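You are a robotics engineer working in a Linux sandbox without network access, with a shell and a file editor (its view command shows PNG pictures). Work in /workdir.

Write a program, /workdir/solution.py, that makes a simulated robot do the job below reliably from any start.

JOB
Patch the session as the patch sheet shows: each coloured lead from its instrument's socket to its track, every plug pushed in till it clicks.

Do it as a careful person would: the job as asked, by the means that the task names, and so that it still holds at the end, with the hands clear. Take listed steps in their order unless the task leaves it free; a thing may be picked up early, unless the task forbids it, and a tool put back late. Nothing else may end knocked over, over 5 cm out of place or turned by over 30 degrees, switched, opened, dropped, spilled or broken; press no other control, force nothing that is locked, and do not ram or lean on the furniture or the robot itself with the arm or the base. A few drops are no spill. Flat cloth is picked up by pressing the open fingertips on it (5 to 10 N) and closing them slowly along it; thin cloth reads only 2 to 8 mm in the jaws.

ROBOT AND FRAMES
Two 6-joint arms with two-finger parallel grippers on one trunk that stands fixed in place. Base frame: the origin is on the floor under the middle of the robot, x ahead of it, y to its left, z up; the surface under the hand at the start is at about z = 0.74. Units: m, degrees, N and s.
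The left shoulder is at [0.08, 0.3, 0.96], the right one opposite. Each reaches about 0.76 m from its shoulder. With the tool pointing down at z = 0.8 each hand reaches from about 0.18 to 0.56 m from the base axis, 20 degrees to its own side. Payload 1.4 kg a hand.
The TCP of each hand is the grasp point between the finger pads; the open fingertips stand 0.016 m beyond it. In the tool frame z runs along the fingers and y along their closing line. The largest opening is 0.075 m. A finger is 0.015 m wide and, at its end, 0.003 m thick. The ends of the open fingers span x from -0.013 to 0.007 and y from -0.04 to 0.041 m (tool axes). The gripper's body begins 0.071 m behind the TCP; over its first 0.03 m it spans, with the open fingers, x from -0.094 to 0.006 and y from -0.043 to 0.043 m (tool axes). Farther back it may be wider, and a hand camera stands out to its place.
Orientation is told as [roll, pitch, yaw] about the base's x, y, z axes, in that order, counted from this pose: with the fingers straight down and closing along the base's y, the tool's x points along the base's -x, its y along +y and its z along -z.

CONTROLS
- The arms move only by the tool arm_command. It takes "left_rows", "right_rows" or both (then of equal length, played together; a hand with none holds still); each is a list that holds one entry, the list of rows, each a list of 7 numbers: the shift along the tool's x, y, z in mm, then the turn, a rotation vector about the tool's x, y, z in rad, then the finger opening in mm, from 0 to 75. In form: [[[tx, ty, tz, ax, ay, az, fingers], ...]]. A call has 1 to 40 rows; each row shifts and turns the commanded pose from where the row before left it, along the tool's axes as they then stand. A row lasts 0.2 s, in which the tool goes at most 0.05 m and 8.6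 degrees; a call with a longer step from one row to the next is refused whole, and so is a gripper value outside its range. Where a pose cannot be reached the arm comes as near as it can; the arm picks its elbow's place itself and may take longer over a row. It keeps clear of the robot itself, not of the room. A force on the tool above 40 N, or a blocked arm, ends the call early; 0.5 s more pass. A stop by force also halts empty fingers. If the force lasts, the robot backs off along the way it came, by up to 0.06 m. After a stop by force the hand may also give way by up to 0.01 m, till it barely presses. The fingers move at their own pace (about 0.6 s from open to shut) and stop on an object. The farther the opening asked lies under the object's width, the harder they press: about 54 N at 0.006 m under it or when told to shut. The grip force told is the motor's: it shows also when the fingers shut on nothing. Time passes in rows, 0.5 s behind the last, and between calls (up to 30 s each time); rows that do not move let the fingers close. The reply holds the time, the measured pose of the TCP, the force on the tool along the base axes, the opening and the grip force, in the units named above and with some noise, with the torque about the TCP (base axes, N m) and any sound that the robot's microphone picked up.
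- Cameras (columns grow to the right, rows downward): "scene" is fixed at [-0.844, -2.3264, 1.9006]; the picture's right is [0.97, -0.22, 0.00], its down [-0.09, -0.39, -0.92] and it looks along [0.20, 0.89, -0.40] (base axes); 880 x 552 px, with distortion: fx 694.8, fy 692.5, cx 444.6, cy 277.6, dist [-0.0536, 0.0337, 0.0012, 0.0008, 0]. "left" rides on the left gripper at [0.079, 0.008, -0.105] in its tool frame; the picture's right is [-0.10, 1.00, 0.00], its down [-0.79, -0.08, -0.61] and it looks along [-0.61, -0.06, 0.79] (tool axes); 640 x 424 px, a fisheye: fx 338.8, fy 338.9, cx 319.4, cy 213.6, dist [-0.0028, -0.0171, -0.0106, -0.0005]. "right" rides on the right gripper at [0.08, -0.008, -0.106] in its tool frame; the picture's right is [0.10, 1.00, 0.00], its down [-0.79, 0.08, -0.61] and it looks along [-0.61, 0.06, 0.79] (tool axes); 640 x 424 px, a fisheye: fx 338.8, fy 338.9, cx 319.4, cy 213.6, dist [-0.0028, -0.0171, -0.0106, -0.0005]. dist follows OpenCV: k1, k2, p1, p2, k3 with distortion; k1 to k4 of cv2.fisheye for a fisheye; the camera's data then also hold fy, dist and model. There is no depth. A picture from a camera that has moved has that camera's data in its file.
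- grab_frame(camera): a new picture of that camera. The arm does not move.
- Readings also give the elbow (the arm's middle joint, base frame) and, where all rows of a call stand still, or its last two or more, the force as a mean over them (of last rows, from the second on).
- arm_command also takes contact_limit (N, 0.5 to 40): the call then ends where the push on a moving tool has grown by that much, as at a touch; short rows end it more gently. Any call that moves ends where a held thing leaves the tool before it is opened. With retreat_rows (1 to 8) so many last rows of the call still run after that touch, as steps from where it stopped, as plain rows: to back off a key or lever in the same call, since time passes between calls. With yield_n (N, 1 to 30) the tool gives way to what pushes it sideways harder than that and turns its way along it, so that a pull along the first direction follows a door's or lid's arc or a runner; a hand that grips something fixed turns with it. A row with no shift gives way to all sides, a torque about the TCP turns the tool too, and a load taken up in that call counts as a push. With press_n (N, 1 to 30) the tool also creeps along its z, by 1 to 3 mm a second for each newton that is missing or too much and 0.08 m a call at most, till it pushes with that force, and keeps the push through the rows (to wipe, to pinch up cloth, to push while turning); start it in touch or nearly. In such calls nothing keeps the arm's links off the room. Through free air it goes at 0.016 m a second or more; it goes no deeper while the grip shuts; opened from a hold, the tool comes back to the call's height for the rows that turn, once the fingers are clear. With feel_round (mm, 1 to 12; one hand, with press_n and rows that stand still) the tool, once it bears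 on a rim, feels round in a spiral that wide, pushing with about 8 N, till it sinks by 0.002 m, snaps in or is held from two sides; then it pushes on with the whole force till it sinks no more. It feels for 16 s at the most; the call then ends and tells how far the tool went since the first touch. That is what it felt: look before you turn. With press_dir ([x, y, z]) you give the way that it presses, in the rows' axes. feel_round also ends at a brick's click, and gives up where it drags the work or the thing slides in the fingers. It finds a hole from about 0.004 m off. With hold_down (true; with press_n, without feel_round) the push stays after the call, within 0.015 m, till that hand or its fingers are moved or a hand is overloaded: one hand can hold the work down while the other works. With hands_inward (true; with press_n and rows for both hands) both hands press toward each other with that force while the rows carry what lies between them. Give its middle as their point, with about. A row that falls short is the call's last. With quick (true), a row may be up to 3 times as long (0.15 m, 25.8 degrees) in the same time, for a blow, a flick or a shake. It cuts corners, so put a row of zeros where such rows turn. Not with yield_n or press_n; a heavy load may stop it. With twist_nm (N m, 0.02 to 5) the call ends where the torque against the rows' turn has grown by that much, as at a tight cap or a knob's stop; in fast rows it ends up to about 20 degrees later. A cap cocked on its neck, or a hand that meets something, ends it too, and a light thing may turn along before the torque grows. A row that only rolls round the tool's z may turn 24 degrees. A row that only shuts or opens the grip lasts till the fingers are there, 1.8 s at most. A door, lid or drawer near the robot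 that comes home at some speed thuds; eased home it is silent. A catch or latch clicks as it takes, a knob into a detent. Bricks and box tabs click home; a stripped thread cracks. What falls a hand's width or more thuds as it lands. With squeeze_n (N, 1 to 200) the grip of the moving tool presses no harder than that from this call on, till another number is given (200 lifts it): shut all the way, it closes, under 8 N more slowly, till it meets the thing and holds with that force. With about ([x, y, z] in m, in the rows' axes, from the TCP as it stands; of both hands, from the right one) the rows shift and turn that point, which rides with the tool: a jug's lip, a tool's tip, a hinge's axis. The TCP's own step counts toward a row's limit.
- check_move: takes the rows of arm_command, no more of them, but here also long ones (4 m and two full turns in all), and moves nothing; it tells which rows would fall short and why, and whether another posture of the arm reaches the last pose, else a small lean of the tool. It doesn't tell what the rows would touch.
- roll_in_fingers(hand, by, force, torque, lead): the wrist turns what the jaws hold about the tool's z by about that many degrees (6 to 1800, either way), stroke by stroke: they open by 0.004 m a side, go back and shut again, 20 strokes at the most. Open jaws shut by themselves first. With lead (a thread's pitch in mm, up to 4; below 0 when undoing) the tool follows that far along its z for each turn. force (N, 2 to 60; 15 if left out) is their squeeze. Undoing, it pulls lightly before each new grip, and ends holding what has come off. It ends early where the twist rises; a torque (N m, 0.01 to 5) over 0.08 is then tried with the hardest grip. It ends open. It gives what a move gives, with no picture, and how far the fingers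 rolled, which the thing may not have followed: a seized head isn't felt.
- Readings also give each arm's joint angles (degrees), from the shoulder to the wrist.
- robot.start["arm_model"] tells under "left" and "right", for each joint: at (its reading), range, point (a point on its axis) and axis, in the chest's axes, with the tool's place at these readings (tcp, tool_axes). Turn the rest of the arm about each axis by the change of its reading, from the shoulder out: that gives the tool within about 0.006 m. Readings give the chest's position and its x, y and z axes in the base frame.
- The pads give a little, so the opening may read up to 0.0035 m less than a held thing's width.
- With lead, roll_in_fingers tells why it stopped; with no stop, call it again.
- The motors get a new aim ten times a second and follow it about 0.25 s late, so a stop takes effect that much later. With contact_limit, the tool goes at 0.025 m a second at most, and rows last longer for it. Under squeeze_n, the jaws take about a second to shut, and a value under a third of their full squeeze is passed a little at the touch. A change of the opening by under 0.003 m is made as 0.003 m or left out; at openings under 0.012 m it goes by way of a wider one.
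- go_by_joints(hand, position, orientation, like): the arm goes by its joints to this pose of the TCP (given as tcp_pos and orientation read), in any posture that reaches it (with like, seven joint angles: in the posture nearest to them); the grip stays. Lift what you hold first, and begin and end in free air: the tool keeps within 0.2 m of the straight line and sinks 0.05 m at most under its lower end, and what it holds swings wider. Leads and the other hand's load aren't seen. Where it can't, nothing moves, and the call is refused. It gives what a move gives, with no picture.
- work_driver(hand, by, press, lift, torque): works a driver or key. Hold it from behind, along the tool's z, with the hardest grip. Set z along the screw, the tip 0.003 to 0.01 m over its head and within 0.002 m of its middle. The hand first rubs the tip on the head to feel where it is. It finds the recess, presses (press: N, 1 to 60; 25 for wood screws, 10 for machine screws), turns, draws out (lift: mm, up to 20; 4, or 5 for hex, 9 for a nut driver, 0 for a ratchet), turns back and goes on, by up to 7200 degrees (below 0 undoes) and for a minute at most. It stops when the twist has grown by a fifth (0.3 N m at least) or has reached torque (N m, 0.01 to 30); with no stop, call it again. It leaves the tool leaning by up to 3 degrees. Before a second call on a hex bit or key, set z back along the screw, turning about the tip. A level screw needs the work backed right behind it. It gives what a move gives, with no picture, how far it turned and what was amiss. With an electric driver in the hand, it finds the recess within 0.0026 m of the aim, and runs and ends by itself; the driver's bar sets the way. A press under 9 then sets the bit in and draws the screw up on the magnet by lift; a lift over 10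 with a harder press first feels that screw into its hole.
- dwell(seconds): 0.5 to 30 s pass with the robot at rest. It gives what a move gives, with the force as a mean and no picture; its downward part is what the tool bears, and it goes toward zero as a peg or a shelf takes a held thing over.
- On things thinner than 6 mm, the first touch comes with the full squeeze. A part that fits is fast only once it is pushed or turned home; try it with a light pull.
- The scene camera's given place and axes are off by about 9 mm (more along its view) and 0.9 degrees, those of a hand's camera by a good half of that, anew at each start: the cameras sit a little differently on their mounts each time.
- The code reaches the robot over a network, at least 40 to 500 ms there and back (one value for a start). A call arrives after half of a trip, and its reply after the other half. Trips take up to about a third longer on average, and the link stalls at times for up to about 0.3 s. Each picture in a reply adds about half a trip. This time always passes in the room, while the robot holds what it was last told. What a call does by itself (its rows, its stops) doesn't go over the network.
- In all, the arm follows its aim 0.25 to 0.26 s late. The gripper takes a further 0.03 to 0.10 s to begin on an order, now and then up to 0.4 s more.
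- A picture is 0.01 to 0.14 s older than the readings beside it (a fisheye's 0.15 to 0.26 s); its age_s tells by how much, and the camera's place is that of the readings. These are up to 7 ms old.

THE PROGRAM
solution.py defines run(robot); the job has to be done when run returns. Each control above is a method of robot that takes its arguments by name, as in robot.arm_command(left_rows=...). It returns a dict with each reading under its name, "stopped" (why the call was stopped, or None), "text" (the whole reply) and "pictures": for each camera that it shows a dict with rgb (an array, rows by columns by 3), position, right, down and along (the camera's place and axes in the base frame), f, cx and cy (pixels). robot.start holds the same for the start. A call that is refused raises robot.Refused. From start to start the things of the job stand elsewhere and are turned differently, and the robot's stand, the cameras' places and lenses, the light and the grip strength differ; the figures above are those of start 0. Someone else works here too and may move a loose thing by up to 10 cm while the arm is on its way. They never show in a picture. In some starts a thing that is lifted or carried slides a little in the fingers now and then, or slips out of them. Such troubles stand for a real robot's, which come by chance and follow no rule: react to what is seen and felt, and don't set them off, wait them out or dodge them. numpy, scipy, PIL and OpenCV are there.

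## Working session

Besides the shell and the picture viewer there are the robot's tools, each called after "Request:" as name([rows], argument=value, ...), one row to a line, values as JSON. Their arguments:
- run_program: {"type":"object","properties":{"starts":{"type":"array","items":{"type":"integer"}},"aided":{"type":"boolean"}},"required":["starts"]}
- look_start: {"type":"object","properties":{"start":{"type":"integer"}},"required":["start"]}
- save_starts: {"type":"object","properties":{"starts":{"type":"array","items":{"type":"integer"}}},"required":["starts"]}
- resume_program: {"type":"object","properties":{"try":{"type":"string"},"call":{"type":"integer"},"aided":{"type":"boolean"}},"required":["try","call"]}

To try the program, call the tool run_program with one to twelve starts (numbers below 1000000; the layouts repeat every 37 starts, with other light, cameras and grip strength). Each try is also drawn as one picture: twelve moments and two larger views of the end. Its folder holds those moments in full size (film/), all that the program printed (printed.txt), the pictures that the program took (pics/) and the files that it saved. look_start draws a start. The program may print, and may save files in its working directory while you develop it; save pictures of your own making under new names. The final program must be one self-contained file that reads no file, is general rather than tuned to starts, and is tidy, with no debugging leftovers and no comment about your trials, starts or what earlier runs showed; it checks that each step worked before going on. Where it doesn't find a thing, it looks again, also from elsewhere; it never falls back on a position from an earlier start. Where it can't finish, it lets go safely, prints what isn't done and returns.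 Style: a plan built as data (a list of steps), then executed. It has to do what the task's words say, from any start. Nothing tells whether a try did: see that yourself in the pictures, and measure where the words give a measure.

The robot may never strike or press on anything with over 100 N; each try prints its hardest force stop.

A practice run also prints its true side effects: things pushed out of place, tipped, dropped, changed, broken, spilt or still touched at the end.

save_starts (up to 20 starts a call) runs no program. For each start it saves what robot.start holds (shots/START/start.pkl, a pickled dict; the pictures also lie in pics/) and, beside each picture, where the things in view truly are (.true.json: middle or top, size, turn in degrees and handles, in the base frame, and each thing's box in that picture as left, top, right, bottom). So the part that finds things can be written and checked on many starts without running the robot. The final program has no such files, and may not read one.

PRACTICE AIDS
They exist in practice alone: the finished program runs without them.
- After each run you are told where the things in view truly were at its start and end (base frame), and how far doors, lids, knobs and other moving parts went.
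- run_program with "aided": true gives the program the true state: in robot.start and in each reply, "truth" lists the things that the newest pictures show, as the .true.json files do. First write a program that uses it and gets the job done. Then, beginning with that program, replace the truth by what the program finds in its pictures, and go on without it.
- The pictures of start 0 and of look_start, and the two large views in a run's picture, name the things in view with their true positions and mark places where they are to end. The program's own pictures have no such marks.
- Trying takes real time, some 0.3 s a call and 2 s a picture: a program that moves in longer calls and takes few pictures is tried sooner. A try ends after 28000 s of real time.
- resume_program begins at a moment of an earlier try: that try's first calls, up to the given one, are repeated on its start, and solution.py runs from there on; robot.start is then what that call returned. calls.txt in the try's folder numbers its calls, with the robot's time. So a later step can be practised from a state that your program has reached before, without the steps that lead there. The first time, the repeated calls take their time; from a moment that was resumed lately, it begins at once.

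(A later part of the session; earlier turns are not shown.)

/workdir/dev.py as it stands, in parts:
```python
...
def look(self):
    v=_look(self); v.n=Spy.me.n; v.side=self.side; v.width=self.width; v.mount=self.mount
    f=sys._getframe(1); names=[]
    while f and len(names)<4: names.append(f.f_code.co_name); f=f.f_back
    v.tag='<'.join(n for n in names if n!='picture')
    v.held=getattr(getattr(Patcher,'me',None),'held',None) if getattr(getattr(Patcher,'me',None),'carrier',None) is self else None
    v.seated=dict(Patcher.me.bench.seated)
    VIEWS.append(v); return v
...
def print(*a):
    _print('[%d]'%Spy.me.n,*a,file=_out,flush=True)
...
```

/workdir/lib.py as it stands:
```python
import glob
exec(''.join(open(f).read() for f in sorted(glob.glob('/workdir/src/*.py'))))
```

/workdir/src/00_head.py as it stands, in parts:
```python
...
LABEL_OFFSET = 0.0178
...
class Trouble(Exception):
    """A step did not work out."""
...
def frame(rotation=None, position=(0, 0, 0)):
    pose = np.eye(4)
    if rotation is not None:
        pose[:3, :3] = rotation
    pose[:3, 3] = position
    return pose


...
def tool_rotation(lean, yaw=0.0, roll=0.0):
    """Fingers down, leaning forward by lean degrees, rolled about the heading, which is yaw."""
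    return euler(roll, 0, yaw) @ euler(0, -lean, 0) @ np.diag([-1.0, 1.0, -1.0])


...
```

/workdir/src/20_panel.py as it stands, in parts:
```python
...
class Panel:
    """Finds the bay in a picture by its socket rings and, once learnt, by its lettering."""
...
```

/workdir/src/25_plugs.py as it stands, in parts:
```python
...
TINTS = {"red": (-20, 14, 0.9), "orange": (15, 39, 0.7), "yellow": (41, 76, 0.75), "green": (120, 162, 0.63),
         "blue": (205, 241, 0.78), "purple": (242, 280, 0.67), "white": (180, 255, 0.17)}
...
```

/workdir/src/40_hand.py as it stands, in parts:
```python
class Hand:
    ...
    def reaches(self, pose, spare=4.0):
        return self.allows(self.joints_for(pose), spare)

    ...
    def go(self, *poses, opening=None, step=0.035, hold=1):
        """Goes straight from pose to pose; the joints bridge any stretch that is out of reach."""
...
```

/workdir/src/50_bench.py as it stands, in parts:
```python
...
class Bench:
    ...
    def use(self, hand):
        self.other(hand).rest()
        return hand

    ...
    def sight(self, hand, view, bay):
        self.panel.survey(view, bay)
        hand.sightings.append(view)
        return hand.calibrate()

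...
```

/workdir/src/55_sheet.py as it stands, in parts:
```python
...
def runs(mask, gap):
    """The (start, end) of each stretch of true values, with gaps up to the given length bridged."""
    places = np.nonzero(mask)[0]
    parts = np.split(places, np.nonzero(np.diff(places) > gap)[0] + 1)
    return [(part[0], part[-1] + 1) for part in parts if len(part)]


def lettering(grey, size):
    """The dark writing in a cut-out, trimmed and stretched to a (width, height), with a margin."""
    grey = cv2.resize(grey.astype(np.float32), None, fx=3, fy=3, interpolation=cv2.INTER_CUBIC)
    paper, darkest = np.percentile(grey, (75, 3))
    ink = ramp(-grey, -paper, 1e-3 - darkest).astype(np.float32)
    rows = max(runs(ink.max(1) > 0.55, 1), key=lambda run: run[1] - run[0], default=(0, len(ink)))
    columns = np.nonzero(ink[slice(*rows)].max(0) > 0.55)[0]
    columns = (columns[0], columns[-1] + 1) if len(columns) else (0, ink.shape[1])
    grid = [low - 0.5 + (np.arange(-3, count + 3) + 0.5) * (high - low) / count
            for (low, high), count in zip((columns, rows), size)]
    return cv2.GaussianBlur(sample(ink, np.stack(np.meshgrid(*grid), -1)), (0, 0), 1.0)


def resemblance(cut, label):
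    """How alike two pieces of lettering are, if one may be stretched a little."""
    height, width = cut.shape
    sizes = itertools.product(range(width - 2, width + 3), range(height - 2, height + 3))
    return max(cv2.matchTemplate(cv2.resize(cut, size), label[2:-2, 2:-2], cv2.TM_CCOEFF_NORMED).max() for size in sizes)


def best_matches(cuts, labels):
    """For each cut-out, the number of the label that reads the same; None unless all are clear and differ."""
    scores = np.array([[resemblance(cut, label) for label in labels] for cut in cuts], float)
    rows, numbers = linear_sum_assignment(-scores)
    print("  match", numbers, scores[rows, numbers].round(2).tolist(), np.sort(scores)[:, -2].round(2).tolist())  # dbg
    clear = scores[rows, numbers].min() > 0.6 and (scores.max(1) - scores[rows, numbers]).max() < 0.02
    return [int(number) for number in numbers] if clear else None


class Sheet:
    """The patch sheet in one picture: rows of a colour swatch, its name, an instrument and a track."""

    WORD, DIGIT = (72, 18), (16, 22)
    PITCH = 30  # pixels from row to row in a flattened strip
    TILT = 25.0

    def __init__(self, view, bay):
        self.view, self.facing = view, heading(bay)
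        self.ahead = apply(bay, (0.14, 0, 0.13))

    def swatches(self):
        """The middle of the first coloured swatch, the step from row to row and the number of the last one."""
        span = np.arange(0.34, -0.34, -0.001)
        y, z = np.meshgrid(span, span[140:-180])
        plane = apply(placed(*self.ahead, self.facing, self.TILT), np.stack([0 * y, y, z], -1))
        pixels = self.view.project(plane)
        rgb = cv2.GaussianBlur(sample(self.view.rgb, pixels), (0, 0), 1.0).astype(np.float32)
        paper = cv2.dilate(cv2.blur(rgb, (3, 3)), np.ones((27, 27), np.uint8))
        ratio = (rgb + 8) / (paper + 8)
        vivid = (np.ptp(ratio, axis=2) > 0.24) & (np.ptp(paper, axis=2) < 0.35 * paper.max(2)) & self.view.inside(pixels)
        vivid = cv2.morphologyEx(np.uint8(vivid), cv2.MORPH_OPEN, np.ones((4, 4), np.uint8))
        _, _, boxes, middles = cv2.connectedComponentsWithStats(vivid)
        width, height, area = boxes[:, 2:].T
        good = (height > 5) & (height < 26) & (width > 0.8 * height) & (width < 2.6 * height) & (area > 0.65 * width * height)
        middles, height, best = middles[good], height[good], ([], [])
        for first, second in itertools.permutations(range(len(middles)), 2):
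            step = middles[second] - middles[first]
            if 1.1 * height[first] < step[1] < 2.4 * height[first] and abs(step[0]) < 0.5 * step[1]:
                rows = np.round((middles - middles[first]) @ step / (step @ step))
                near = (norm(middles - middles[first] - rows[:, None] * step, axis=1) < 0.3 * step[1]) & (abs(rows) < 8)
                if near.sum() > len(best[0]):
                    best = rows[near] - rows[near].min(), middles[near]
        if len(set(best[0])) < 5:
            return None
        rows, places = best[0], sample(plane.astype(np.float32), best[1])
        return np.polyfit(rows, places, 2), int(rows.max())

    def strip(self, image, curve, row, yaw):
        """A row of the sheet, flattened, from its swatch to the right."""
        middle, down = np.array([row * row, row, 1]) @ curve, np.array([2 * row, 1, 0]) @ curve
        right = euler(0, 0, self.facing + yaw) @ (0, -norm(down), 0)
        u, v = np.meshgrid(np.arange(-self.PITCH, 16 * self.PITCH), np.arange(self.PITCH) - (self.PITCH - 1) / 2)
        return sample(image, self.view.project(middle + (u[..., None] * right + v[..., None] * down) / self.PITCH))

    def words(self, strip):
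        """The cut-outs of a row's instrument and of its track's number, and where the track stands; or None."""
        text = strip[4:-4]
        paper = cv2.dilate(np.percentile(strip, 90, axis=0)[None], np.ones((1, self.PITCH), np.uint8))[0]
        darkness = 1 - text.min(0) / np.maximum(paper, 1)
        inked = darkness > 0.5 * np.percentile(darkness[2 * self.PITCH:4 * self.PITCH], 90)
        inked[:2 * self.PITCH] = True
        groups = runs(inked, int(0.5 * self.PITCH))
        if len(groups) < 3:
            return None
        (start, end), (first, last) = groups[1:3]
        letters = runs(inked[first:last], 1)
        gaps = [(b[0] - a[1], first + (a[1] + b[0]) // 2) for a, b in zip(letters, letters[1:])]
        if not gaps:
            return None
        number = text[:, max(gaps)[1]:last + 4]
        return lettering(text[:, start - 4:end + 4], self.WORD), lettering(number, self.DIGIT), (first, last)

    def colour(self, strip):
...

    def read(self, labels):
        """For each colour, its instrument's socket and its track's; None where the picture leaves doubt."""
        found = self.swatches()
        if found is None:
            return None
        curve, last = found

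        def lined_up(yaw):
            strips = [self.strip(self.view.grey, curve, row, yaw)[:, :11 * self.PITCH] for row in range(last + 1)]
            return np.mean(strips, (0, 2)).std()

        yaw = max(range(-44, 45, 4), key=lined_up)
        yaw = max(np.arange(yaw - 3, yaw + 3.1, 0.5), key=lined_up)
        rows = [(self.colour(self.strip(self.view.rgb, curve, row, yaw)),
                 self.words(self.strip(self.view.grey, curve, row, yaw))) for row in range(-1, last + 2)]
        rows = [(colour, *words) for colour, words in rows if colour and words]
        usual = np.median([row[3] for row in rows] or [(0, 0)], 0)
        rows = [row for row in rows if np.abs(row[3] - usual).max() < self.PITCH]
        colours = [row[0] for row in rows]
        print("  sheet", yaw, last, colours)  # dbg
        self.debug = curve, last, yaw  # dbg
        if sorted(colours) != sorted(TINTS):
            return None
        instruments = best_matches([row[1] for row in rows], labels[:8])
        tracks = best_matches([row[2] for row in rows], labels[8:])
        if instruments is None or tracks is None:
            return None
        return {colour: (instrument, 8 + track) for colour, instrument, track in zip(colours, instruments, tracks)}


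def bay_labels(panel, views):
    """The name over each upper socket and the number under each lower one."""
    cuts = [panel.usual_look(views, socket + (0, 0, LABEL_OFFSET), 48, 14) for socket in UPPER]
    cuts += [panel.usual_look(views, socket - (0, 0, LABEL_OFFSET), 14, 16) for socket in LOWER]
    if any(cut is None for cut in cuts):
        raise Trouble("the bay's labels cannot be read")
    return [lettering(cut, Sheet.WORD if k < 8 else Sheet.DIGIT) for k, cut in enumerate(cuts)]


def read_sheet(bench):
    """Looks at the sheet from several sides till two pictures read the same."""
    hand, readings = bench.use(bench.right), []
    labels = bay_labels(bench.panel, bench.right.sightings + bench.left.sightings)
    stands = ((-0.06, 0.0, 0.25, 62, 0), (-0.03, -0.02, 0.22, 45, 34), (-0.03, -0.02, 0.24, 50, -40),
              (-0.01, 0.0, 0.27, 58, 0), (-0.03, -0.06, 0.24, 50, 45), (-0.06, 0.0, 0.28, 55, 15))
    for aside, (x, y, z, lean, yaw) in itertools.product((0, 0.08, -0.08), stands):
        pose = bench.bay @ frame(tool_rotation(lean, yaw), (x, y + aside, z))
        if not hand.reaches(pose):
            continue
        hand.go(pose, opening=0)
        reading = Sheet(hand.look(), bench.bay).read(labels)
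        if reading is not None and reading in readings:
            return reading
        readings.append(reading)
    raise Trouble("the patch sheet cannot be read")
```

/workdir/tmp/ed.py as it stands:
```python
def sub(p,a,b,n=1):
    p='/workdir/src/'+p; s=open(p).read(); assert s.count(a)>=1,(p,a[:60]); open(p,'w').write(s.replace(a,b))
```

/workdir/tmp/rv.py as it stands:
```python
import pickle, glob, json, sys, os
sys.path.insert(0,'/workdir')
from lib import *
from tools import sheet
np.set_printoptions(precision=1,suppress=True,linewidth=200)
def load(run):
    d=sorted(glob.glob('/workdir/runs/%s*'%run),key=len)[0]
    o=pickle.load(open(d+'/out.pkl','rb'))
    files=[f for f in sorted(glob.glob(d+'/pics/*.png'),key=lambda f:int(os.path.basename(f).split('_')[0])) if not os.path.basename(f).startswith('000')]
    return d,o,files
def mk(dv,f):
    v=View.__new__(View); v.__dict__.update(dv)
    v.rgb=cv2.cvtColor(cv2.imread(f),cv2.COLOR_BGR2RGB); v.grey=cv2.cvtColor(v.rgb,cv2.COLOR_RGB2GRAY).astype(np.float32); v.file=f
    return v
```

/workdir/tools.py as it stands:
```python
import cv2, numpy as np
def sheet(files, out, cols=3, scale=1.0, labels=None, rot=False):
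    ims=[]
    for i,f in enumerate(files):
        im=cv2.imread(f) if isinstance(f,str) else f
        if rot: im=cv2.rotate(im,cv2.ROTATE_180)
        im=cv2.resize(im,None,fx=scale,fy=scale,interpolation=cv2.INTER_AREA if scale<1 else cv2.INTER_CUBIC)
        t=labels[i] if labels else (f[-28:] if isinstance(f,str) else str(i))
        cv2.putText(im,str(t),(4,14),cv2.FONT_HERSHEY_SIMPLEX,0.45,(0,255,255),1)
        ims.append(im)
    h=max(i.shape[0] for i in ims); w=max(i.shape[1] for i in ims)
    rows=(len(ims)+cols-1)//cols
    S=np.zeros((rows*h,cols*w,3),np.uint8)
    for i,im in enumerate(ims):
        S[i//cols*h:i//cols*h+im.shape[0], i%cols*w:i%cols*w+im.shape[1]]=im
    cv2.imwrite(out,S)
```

View /workdir/tmp/o.png

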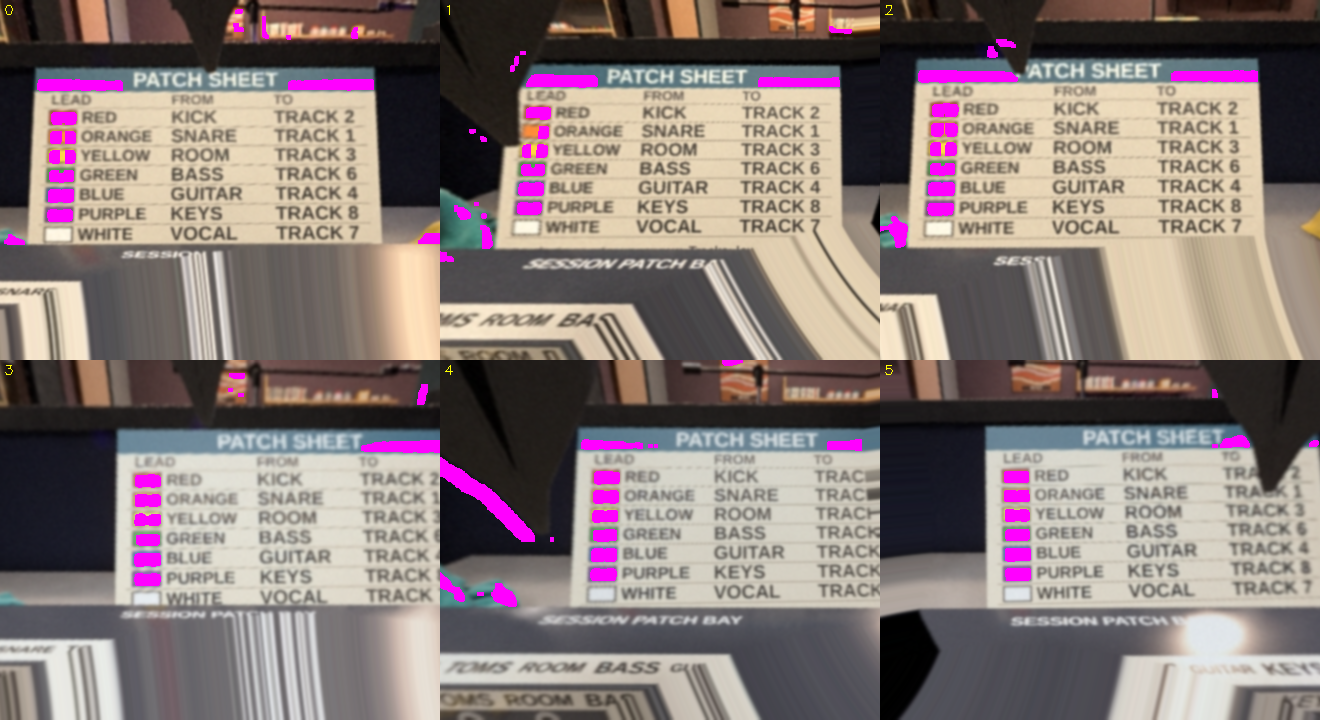

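```bash
cd /workdir && python3 - <<'EOF'
exec(open('/workdir/tmp/ed.py').read())
sub('55_sheet.py','np.ones((27, 27), np.uint8)','np.ones((31, 55), np.uint8)')
sub('55_sheet.py','TILT = 25.0','TILT = 20.0')
s=open('/workdir/src/55_sheet.py').read()
a=s.index('def best_matches'); b=s.index('class Sheet')
s=s[:a]+'''def assigned(scores):
    """For each row of scores, a label of its own; None unless that is also the best one for the row."""
    rows, numbers = linear_sum_assignment(-scores)
    print("  match", numbers, scores[rows, numbers].round(2).tolist(), np.sort(scores)[:, -2].round(2).tolist())  # dbg
    return numbers if (numbers == scores.argmax(1)).all() else None


'''+s[b:]
a=s.index('    def read(self, labels)'); b=s.index('def bay_labels')
s=s[:a]+'''    def rows(self):
        """The colour, the instrument's lettering and the number's lettering of each row that is in sight."""
        found = self.swatches()
        if found is None:
            return []
        curve, last = found

        def lined_up(yaw):
            strips = [self.strip(self.view.grey, curve, row, yaw)[:, :11 * self.PITCH] for row in range(last + 1)]
            return np.mean(strips, (0, 2)).std()

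        yaw = max(range(-44, 45, 4), key=lined_up)
        yaw = max(np.arange(yaw - 3, yaw + 3.1, 0.5), key=lined_up)
        rows = [(self.colour(self.strip(self.view.rgb, curve, row, yaw)),
                 self.words(self.strip(self.view.grey, curve, row, yaw))) for row in range(-1, last + 2)]
        rows = [(colour, *words) for colour, words in rows if colour and words]
        usual = np.median([row[3] for row in rows] or [(0, 0)], 0)
        print("  sheet", yaw, last, [row[0] for row in rows])  # dbg
        self.debug = curve, last, yaw  # dbg
        return [row[:3] for row in rows if np.abs(row[3] - usual).max() < self.PITCH]


'''+s[b:]
a=s.index('def read_sheet')
s=s[:a]+'''def sheet_views(bench):
    hand = bench.use(bench.right)
    stands = ((-0.06, 0.0, 0.27, 56, 0), (-0.04, -0.05, 0.24, 47, 42), (-0.07, 0.0, 0.25, 59, 0),
              (-0.04, 0.03, 0.24, 47, -36), (-0.03, 0.0, 0.27, 53, 0), (-0.08, 0.0, 0.30, 52, 12))
    for aside, (x, y, z, lean, yaw) in itertools.product((0, 0.07, -0.07), stands):
        pose = bench.bay @ frame(tool_rotation(lean, yaw), (x, y + aside, z))
        if hand.reaches(pose):
            hand.go(pose, opening=0)
            yield hand.look()


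def read_sheet(bench):
    """For each colour, its instrument's socket and its track's, once every row has been read twice."""
    labels = bay_labels(bench.panel, bench.right.sightings + bench.left.sightings)
    readings = {colour: [] for colour in TINTS}
    for view in sheet_views(bench):
        for colour, word, digit in Sheet(view, bench.bay).rows():
            scores = np.array([resemblance(word if k < 8 else digit, label) for k, label in enumerate(labels)], float)
            if scores[:8].max() > 0.6 and scores[8:].max() > 0.75:
                readings[colour].append(scores)
        if min(len(scores) for scores in readings.values()) >= 2:
            scores = np.array([np.mean(readings[colour], 0) for colour in TINTS])
            instruments, tracks = assigned(scores[:, :8]), assigned(scores[:, 8:])
            if instruments is not None and tracks is not None:
                return {colour: (int(a), 8 + int(b)) for colour, a, b in zip(TINTS, instruments, tracks)}
    raise Trouble("the patch sheet cannot be read")
'''
open('/workdir/src/55_sheet.py','w').write(s)
EOF
cat > tmp/d5.py <<'EOF'
exec(open('tmp/rv.py').read())
import lib, builtins
TRUE={"red": (0, 9), "orange": (1, 8), "yellow": (3, 10), "green": (4, 13), "blue": (5, 11), "purple": (6, 15),"white": (7, 14)}
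lib.print=lambda *a:None
for run in sys.argv[1:]:
  d,o,files=load(run)
  vs=[mk(dv,f) for dv,f in zip(o['views'],files) if 'surveyed' in dv]
  labels=bay_labels(Panel(),vs); out=[]; marg=[]
  for dv,f in zip(o['views'],files):
    if 'sheet' in dv['tag']:
        v=mk(dv,f); ok=bad=0
        for c,w,g in Sheet(v,np.eye(4)).rows():
            s=np.array([resemblance(w if k<8 else g,l) for k,l in enumerate(labels)])
            if s[:8].max()>0.6 and s[8:].max()>0.75:
                good=(s[:8].argmax(),8+s[8:].argmax())==TRUE[c]; ok+=good; bad+=not good
                t=TRUE[c][1]; marg.append(s[t]-np.delete(s[8:],t-8).max())
                if not good: out.append((c,s[:8].argmax(),s[8:].argmax(),round(marg[-1],2)))
        out.append('%d/%d'%(ok,bad))
  print(run,*out,'digit margins',np.sort(marg)[:3].round(2).tolist())
EOF
python3 tmp/d5.py 020 021_start{0,1,3,5,10,12,16,22}
```

```text
020 7/0 5/0 ('red', np.int64(0), np.int64(6), np.float32(-0.01)) 6/1 digit margins [-0.009999999776482582, 0.019999999552965164, 0.05000000074505806]
021_start0 7/0 1/0 ('yellow', np.int64(3), np.int64(0), np.float32(-0.06)) 6/1 7/0 digit margins [-0.05999999865889549, 0.009999999776482582, 0.009999999776482582]
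021_start1 7/0 0/0 0/0 6/0 7/0 7/0 7/0 2/0 ('red', np.int64(0), np.int64(3), np.float32(-0.35)) 5/1 6/0 0/0 7/0 7/0 0/0 0/0 6/0 ('yellow', np.int64(3), np.int64(3), np.float32(-0.04)) 3/1 7/0 digit margins [-0.3499999940395355, -0.03999999910593033, 0.029999999329447746]
021_start3 ('red', np.int64(0), np.int64(6), np.float32(-0.01)) 6/1 0/0 ('yellow', np.int64(3), np.int64(0), np.float32(-0.03)) 5/1 4/0 0/0 7/0 digit margins [-0.029999999329447746, -0.009999999776482582, 0.0]
021_start5 ('red', np.int64(0), np.int64(6), np.float32(-0.02)) 6/1 7/0 digit margins [-0.019999999552965164, 0.05000000074505806, 0.07000000029802322]
021_start10 7/0 7/0 ('red', np.int64(0), np.int64(6), np.float32(-0.04)) 6/1 ('red', np.int64(0), np.int64(6), np.float32(-0.01)) 6/1 digit margins [-0.03999999910593033, -0.009999999776482582, 0.009999999776482582]
021_start12 7/0 7/0 digit margins [0.05000000074505806, 0.07999999821186066, 0.09000000357627869]
021_start16 ('red', np.int64(0), np.int64(6), np.float32(-0.0)) 6/1 7/0 digit margins [-0.0, 0.03999999910593033, 0.03999999910593033]
021_start22 ('yellow', np.int64(3), np.int64(0), np.float32(-0.02)) 5/1 7/0 digit margins [-0.019999999552965164, 0.05000000074505806, 0.05999999865889549]
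```

```bash
cd /workdir && cat > tmp/d7.py <<'EOF'
exec(open('tmp/rv.py').read())
import lib
lib.print=lambda *a:None
rows=[]
for run in sys.argv[1:]:
  d,o,files=load(run)
  vs=[mk(dv,f) for dv,f in zip(o['views'],files) if 'surveyed' in dv]
  labels=bay_labels(Panel(),vs)
  cells=[labels[k] for k in (9,8,10,13,11,15,14)]
  for dv,f in [x for x in zip(o['views'],files) if 'sheet' in x[0]['tag']][:4]:
        r=Sheet(mk(dv,f),np.eye(4)).rows()
        if len(r)==7 and len(cells)<21: cells+=[x[2] for x in r]
  cells+=[cells[0]*0]*(21-len(cells)); rows.append(np.hstack(cells))
cv2.imwrite('tmp/o.png',cv2.resize(np.uint8(np.clip(np.vstack(rows),0,1)*255),None,fx=2.6,fy=2.6,interpolation=cv2.INTER_CUBIC))
EOF
python3 tmp/d7.py 020 021_start{0,3,5,10,16}
```

```text
(no output)
```

View /workdir/tmp/o.png

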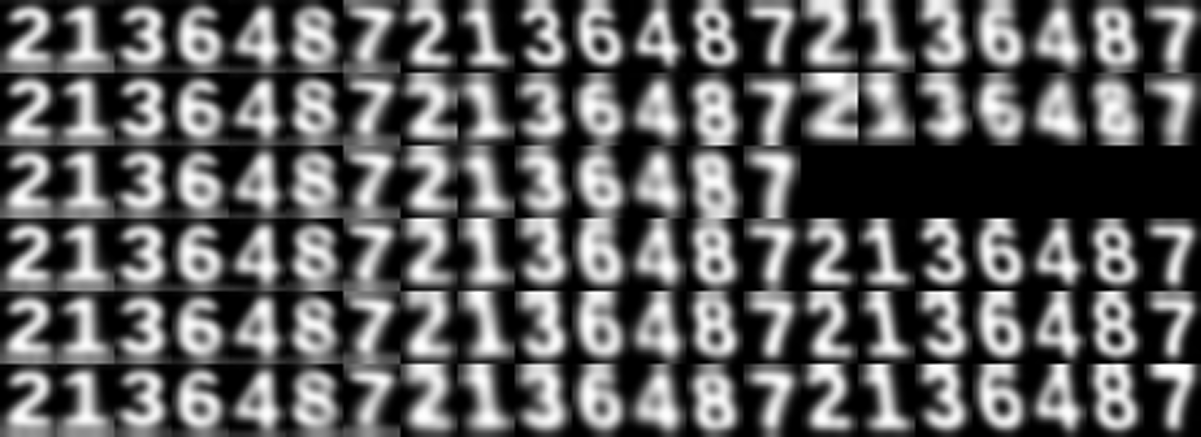

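```bash
cd /workdir && python3 - <<'EOF'
exec(open('/workdir/tmp/ed.py').read())
sub('55_sheet.py','''    grid = [low - 0.5''','''    ink[:max(rows[0] - 4, 0)] = ink[rows[1] + 4:] = ink[[0, -1]] = 0
    grid = [low - 0.5''')
sub('55_sheet.py','''        number = text[:, max(gaps)[1]:last + 4]
        return lettering(text[:, start - 4:end + 4], self.WORD), lettering(number, self.DIGIT), (first, last)
''','''        number = strip[:, max(gaps)[1]:last + 4]
        return lettering(strip[:, start - 4:end + 4], self.WORD), lettering(number, self.DIGIT), (first, last)
''')
sub('55_sheet.py','''        text = strip[4:-4]
''','')
sub('55_sheet.py','text.min(0)','strip[5:-5].min(0)')
sub('55_sheet.py','''    rows = max(runs(ink.max(1) > 0.55, 1), key=lambda run: run[1] - run[0], default=(0, len(ink)))''','''    rows = max(runs(ink.max(1) > 0.6, 1), key=lambda run: run[1] - run[0], default=(0, len(ink)))''')
sub('55_sheet.py','''socket - (0, 0, LABEL_OFFSET), 14, 16)''','''socket - (0, 0, LABEL_OFFSET - 0.0003), 14, 16)''')
EOF
python3 tmp/d5.py 020 021_start{0,1,3,5,10,12,16,22} | sed 's/np.int64//g; s/np.float32//g' | sed -E 's/(0\.[0-9]{2})[0-9]+/\1/g'; python3 tmp/d7.py 020 021_start{0,3,5,10,16}
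```

```text
020 7/0 5/0 7/0 digit margins [0.0, 0.07, 0.07]
021_start0 7/0 1/0 ('yellow', (3), (0), (-0.06)) 6/1 7/0 digit margins [-0.05, 0.01, 0.02]
021_start1 7/0 0/0 0/0 6/0 ('white', (7), (0), (-0.05)) 6/1 7/0 7/0 2/0 ('red', (0), (3), (-0.41)) 5/1 6/0 0/0 7/0 7/0 3/0 0/0 6/0 6/0 7/0 digit margins [-0.40, -0.05, 0.01]
021_start3 7/0 0/0 ('yellow', (3), (0), (-0.03)) 5/1 4/0 0/0 7/0 digit margins [-0.02, 0.0, 0.01]
021_start5 7/0 7/0 digit margins [0.05, 0.07, 0.07]
021_start10 7/0 7/0 7/0 7/0 digit margins [0.01, 0.03, 0.07]
021_start12 7/0 7/0 digit margins [0.07, 0.09, 0.10]
021_start16 7/0 7/0 digit margins [0.05, 0.05, 0.07]
021_start22 ('yellow', (3), (0), (-0.02)) 5/1 7/0 digit margins [-0.01, 0.05, 0.05]
```

View /workdir/tmp/o.png

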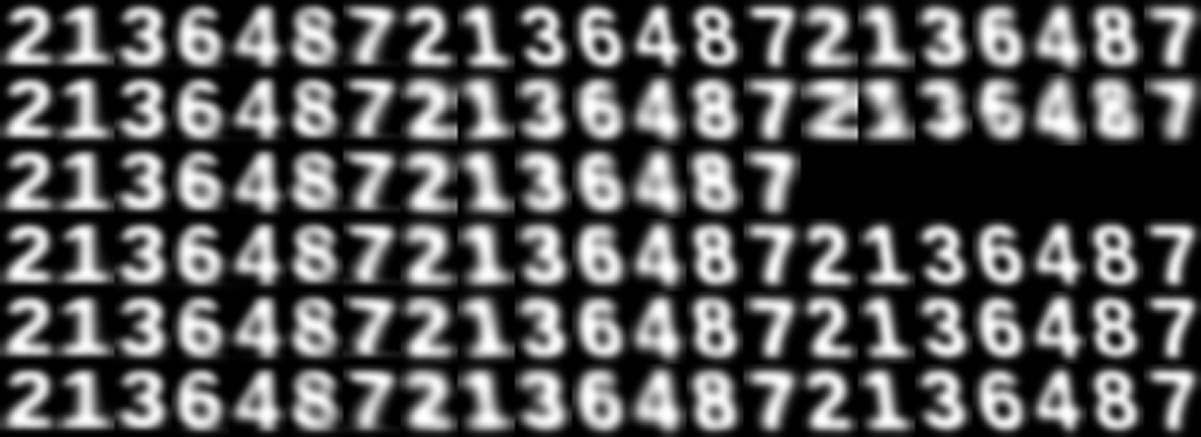

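```bash
cd /workdir && python3 - <<'EOF'
exec(open('/workdir/tmp/ed.py').read())
sub('55_sheet.py','''            if scores[:8].max() > 0.6 and scores[8:].max() > 0.75:
''','''            second, best = np.sort(scores[8:])[-2:]
            if scores[:8].max() > 0.6 and best > max(0.75, second + 0.02):
''')
sub('55_sheet.py','readings.values()) >= 2:','readings.values()) >= 3:')
sub('55_sheet.py','has been read twice','has been read three times')
EOF
cat > tmp/lg.sh <<'EOF'
#!/bin/bash
awk -v a=$2 -v b=$3 '{n=substr($1,2)+0} n>=a && n<=b' /workdir/runs/$1/log.txt | grep -v " CM \|head pan" | sed 's/(the readings are from.*//; s/  */ /g' | cut -c1-${4:-130}
EOF
chmod +x tmp/lg.sh; tmp/lg.sh 021_start3 186 232; echo; tmp/lg.sh 021_start16 56 66;  tmp/lg.sh 021_start16 108 143; grep -h " CM " runs/021_start3/log.txt | head -1; grep -c "says no" runs/021*/log.txt
```

```text
[186] bay True [ 1.9 -1. -0.4] [-0.1 0. -0.1] 31
[186] slide [15. 0.6 -2.1] 2.34 1.96
[186] holder left 0.08 40 0 0.051
[190] hold 6 [0.6 1.4 1. ] [-1. -0.5 4.7]
[191] hold 21.0 [-1.7 2.6 -1.8] [-0.9 1.7 23.6]
[192] bay True [ 2.4 -1.1 -0.6] [-0.1 0. -0.1] 30
[192] slide [ 9. 0.9 -2.2] 2.16 2.16
[193] settle right [0.6 0.2 0.6] [0.2 0.1 0.3]
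[194] F 2 p 0.0 [-2.4 1.1 -2. ] [0.1 1. 0.4] [-2. -0. -1.] 
[195] F 2 p 0.0 [-2.3 1.3 -3. ] [0.1 1.4 0.3] [-3. 0. -2.] 
[196] F 2 p 0.0 [-1.8 1.9 -3.4] [0.1 1.5 0.5] [-3. 0. -1.] 
[197] F 2 p 0.0 [-2. 0.3 -3.8] [0.1 1.3 0.4] [-4. 2. -2.] 
[199] settle right [ 0.3 0.8 -0.7] [0.3 0.1 0.2]
[200] F 2 p 0.0 [-0.3 0.7 0.9] [0.1 0.5 0.1] [-1. -0. -1.] 
[201] F 2 p 0.0 [-0.4 1.1 -1.7] [0.1 1.2 0.3] [-4. 0. -1.] 
[202] F 2 p 0.0 [-0. 1.8 -1.9] [0.2 1.2 0.3] [-3. 0. -1.] 
[203] F 2 p 0.0 [ 1.2 1.5 -1.8] [0.2 1.1 0.5] [-2. -0. -0.] 
[205] settle right [-0.1 0.3 -0.9] [0.1 0.1 0.4]
[206] F 2 p 0.0 [ 1.9 -0.5 0.3] [ 0.2 -0.4 -0. ] [-0. -0. 0.] 
[207] F 2 p 0.0 [ 3. -0.2 -4.1] [0.1 0.9 0.1] [-3. -0. -2.] 
[208] F 2 p 0.0 [ 3.6 1.2 -5.2] [0.2 1.1 0.1] [-3. 1. -2.] 
[209] F 2 p 0.0 [ 3.8 1.2 -5.2] [0.1 1.1 0.1] [-4. 0. -0.] 
[211] settle right [0. 0.8 0.2] [0.2 0.2 0.2]
[212] F 2 p 0.0 [8.9 3.7 7.4] [ 0.4 -1.9 0.3] [-0. 1. 0.] 
[213] F 4 p 0.8 [27.2 4.1 13. ] [ 0.5 -2.5 0.1] [-0. 1. 1.] 
[214] F 8 p 1.8 [32.1 5.3 2.2] [0.3 1.5 0.2] [-8. -0. -1.] 
[215] F 8 p 1.2 [35.1 5.6 -0.1] [0.1 1.3 0.2] [-9. 0. -0.] 
[216] F 8 p 0.6 [37.2 4.9 -0.2] [ 0.1 0.8 -0. ] [-7. -0. -3.] 
[217] F 8 p 0.3 [38.8 5.2 -0.4] [-0.1 0.8 0.2] [-8. 0. -2.] 
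[223] blue plug into instrument socket 6: the plug did not click
[228] depth_in blue 5 True 0.07 21.2
[230] found blue 1 [(-23, -65, -31)]
[230] blue plug into instrument socket 6: no hand gets at the plug

[57] overview {'red': [(-43, 297, -7), (-38, 341, -4)], 'orange': [(-15, -308, 0), (-15, -264, -1)], 'yellow': [(-72, 148, -2), (-
[57] plan [('green', 13), ('green', 4), ('blue', 11), ('blue', 5), ('yellow', 10), ('yellow', 3), ('red', 9), ('red', 0), ('orange
[59] found green 1 [(-72, -93, 0), (-73, -49, 0)]
[59] green plug into track 6 right 40 0 opening 34 lane None (-72, -93, 0)
[61] examine 0.66 [-0.7 -0.1] free 0.65 [ 0.2 0. -0.4] [-0.5 -1.7]
[62] settle right [0.9 0.2 0.1] [-0.2 -0. 0.1]
[65] !! stopped in row 1 (right hand): the force on the tool passed its limit at 40 N 
[65] picked 0.0291 [ 2.3 -3.7 -0.2]
[66] green plug into track 6: the fingers did not close on the plug's barrel
[109] found green 1 [(-56, -99, 24)]
[109] green plug into instrument socket 5 right 40 0 opening 34 lane None (-56, -99, 24)
[111] examine 0.61 [-0.2 -1.8] free 0.54 [ 1.9 -0.3 -1.8] [25. -4.3]
[112] settle right [ 1.8 -0.7 1.1] [ 0.4 -0.1 0.1]
[113] settle right [-0.7 0.5 -0.8] [-0. 0.2 -0.1]
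[116] !! stopped in row 1 (right hand): the force on the tool passed its limit at 45 N 
[116] picked 0.0168 [ 7.1 -8.7 0.1]
[117] green plug into instrument socket 5: the fingers did not close on the plug's barrel
[122] depth_in green 4 True 0.0 22.0
[124] found green 1 [(-41, -92, 35)]
[124] green plug into instrument socket 5 right 40 0 opening 34 lane None (-41, -92, 35)
[126] examine 0.63 [ 0.8 -0.6] free 0.55 [ 2.7 0.9 -1.1] [35.7 -1.5]
[127] settle right [-1.2 -1.7 -3.3] [-0.7 0.4 0.1]
[128] settle right [-0.6 -0.2 0.3] [-0.3 0.1 -0.1]
[131] picked 0.0133 [ 1.7 -1.5 -1. ]
[132] resync right [ -21.7 -34.2 -13.1 -164.7 84.2 -51.1]
[134] bay False [ 1.7 -0.3 0. ] [0. 0. 0.1] 0
[134] green plug into instrument socket 5: the bay is not where it was
[135] !! stopped in row 8 (right hand): the force on the tool passed its limit at 46 N 
[141] depth_in green 4 True 0.0 22.0
[143] found green 1 [(-66, -89, 17)]
[143] green plug into instrument socket 5: no hand gets at the plug
[76]     CM every row is in reach
runs/021_start0/log.txt:0
runs/021_start1/log.txt:0
runs/021_start10/log.txt:0
runs/021_start12/log.txt:0
runs/021_start16/log.txt:1
runs/021_start22/log.txt:1
runs/021_start3/log.txt:0
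runs/021_start5/log.txt:0
```

```bash
cd /workdir && wc -l src/*.py && cat build.sh && cat tmp/sum.sh tmp/lg.sh tmp/ed.py && cat src/00_head.py src/10_view.py
```

```text
   96 src/00_head.py
   70 src/10_view.py
  147 src/20_panel.py
  132 src/25_plugs.py
   60 src/30_chain.py
   58 src/35_shape.py
  254 src/40_hand.py
  239 src/50_bench.py
  169 src/55_sheet.py
  134 src/60_push.py
  346 src/70_patcher.py
   59 src/80_plan.py
 1764 total
#!/bin/bash
cd /workdir; cat src/*.py $@ > solution.py; python3 -m py_compile solution.py
#!/bin/bash
# troubles of a run
grep -E "^\[[0-9]+\] (\w+ plug into [a-z ]+[0-9]:|Not done|Giving|END|inspect)|!!|rearrange|resync" $1/log.txt | grep -v "head pan" | sed 's/plug into //; s/instrument socket /U/; s/track /L/; s/(the readings are from.*//; s/the force on the tool passed its limit/force/' | cut -c1-${2:-130}
#!/bin/bash
awk -v a=$2 -v b=$3 '{n=substr($1,2)+0} n>=a && n<=b' /workdir/runs/$1/log.txt | grep -v " CM \|head pan" | sed 's/(the readings are from.*//; s/  */ /g' | cut -c1-${4:-130}
def sub(p,a,b,n=1):
    p='/workdir/src/'+p; s=open(p).read(); assert s.count(a)>=1,(p,a[:60]); open(p,'w').write(s.replace(a,b))
"""Patch the session: plug each coloured lead into the sockets that the patch sheet names."""
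import contextlib
import functools
import itertools
import math
from dataclasses import dataclass

import cv2
import numpy as np
from scipy.optimize import least_squares, linear_sum_assignment

inv = np.linalg.inv
norm = np.linalg.norm

# The bay's frame: origin on the mat under the middle of the front panel, x into the bay, z up.
UPPER = np.array([[0, 0.1875 - 0.05 * i, 0.0747] for i in range(8)])
LOWER = np.array([[0, 0.1625 - 0.05 * i, 0.0330] for i in range(8)])
SOCKETS = np.vstack([UPPER, LOWER])
LABEL_OFFSET = 0.0178
BAY_HALF_WIDTH, BAY_HEIGHT, BAY_DEPTH = 0.218, 0.102, 0.08
MAT_HEIGHT = 0.748


class Trouble(Exception):
    """A step did not work out."""


# ---------------------------------------------------------------- geometry

def turn(vector):
    return cv2.Rodrigues(np.asarray(vector, float))[0]


def turn_vector(rotation):
    skew = (rotation - rotation.T)[[2, 0, 1], [1, 2, 0]] / 2
    sine, cosine = norm(skew), (np.trace(rotation) - 1) / 2
    if cosine < -0.99:
        return cv2.Rodrigues(rotation)[0].ravel()
    return skew * (math.atan2(sine, cosine) / sine if sine > 1e-12 else 1.0)


def frame(rotation=None, position=(0, 0, 0)):
    pose = np.eye(4)
    if rotation is not None:
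        pose[:3, :3] = rotation
    pose[:3, 3] = position
    return pose


def shift(x=0.0, y=0.0, z=0.0):
    return frame(position=(x, y, z))


def twist(six):
    return frame(turn(six[3:]), six[:3])


def difference(a, b):
    """Shift and turn from pose a to pose b, along the outer axes."""
    return np.r_[b[:3, 3] - a[:3, 3], turn_vector(b[:3, :3] @ a[:3, :3].T)]


def displaced(pose, six):
    return frame(turn(six[3:]) @ pose[:3, :3], pose[:3, 3] + six[:3])


def apply(pose, points):
    return np.asarray(points, float) @ pose[:3, :3].T + pose[:3, 3]


def euler(roll, pitch, yaw):
    r, p, y = np.radians([roll, pitch, yaw])
    return turn([0, 0, y]) @ turn([0, p, 0]) @ turn([r, 0, 0])


def tool_rotation(lean, yaw=0.0, roll=0.0):
    """Fingers down, leaning forward by lean degrees, rolled about the heading, which is yaw."""
    return euler(roll, 0, yaw) @ euler(0, -lean, 0) @ np.diag([-1.0, 1.0, -1.0])


def heading(pose):
    return math.degrees(math.atan2(pose[1, 0], pose[0, 0]))


def placed(x, y, z=0.0, yaw=0.0, pitch=0.0):
    return frame(euler(0, pitch, yaw), (x, y, z))


def wrapped(degrees):
    return (degrees + 180) % 360 - 180


def nearest_rotation(matrix):
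    u, _, v = np.linalg.svd(np.array(matrix, float))
    return u @ v


# ---------------------------------------------------------------- pictures

class View:
    """A fisheye picture with the pose of its camera."""

    def __init__(self, picture):
        self.rgb = np.ascontiguousarray(picture["rgb"], np.uint8)
        self.focal = np.array([picture["f"], picture["fy"]])
        self.centre = np.array([picture["cx"], picture["cy"]])
        self.dist = np.array(picture["dist"], float)
        axes = nearest_rotation(np.array([picture["right"], picture["down"], picture["along"]]).T)
        self.read = frame(axes, picture["position"])
        self.pose = self.read
        self.grey = cv2.cvtColor(self.rgb, cv2.COLOR_RGB2GRAY).astype(np.float32)
        self.bay, self.sees_bay = None, False

    def stretch(self, angle):
        a, k = angle * angle, self.dist
        return 1 + a * (k[0] + a * (k[1] + a * (k[2] + a * k[3])))

    def pixels(self, local):
        radius = np.hypot(local[..., 0], local[..., 1]) + 1e-12
        angle = np.minimum(np.arctan2(radius, local[..., 2]), 1.45)
        return local[..., :2] * (angle * self.stretch(angle) / radius)[..., None] * self.focal + self.centre

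    def project(self, points):
        return self.pixels(apply(inv(self.pose), points))

    def rays(self, pixels):
        """Unit rays in the camera's own axes."""
        flat = (np.asarray(pixels, float) - self.centre) / self.focal
        radius = norm(flat, axis=-1) + 1e-12
        angle = radius
        for _ in range(8):
            angle = radius / self.stretch(angle)
        return np.concatenate([flat * (np.sin(angle) / radius)[..., None], np.cos(angle)[..., None]], -1)

    def inside(self, pixels, margin=3):
        height, width = self.grey.shape
        return ((pixels[..., 0] > margin) & (pixels[..., 0] < width - 1 - margin)
                & (pixels[..., 1] > margin) & (pixels[..., 1] < height - 1 - margin)
                & (norm((pixels - self.centre) / self.focal, axis=-1) < 1.0))


def sample(image, pixels):
    grid = np.asarray(pixels, np.float32)
    flat = grid if grid.ndim == 3 else grid.reshape(1, -1, 2)
    values = cv2.remap(image, flat[..., 0], flat[..., 1], cv2.INTER_LINEAR, borderMode=cv2.BORDER_REPLICATE)
    return values.reshape(grid.shape[:-1] + image.shape[2:])


def standard(image):
    return (image - image.mean()) / (image.std() + 1e-6)


def peak(score):
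    """Height of a score map's maximum and its place (column, row) from the map's middle."""
    _, best, _, (u, v) = cv2.minMaxLoc(score)
    if not (0 < u < score.shape[1] - 1 and 0 < v < score.shape[0] - 1):
        return -1.0, np.zeros(2)
    fine = [0.5 * (a - c) / min(a - 2 * b + c, -1e-9) for a, b, c in (score[v, u - 1:u + 2], score[v - 1:v + 2, u])]
    return best, np.array([u, v]) + fine - (np.array(score.shape[::-1]) - 1) / 2


def local_maxima(score, floor, size):
    rows, columns = np.nonzero((score >= cv2.dilate(score, np.ones((size, size), np.uint8))) & (score > floor))
    order = np.argsort(-score[rows, columns])
    return rows[order], columns[order]
```

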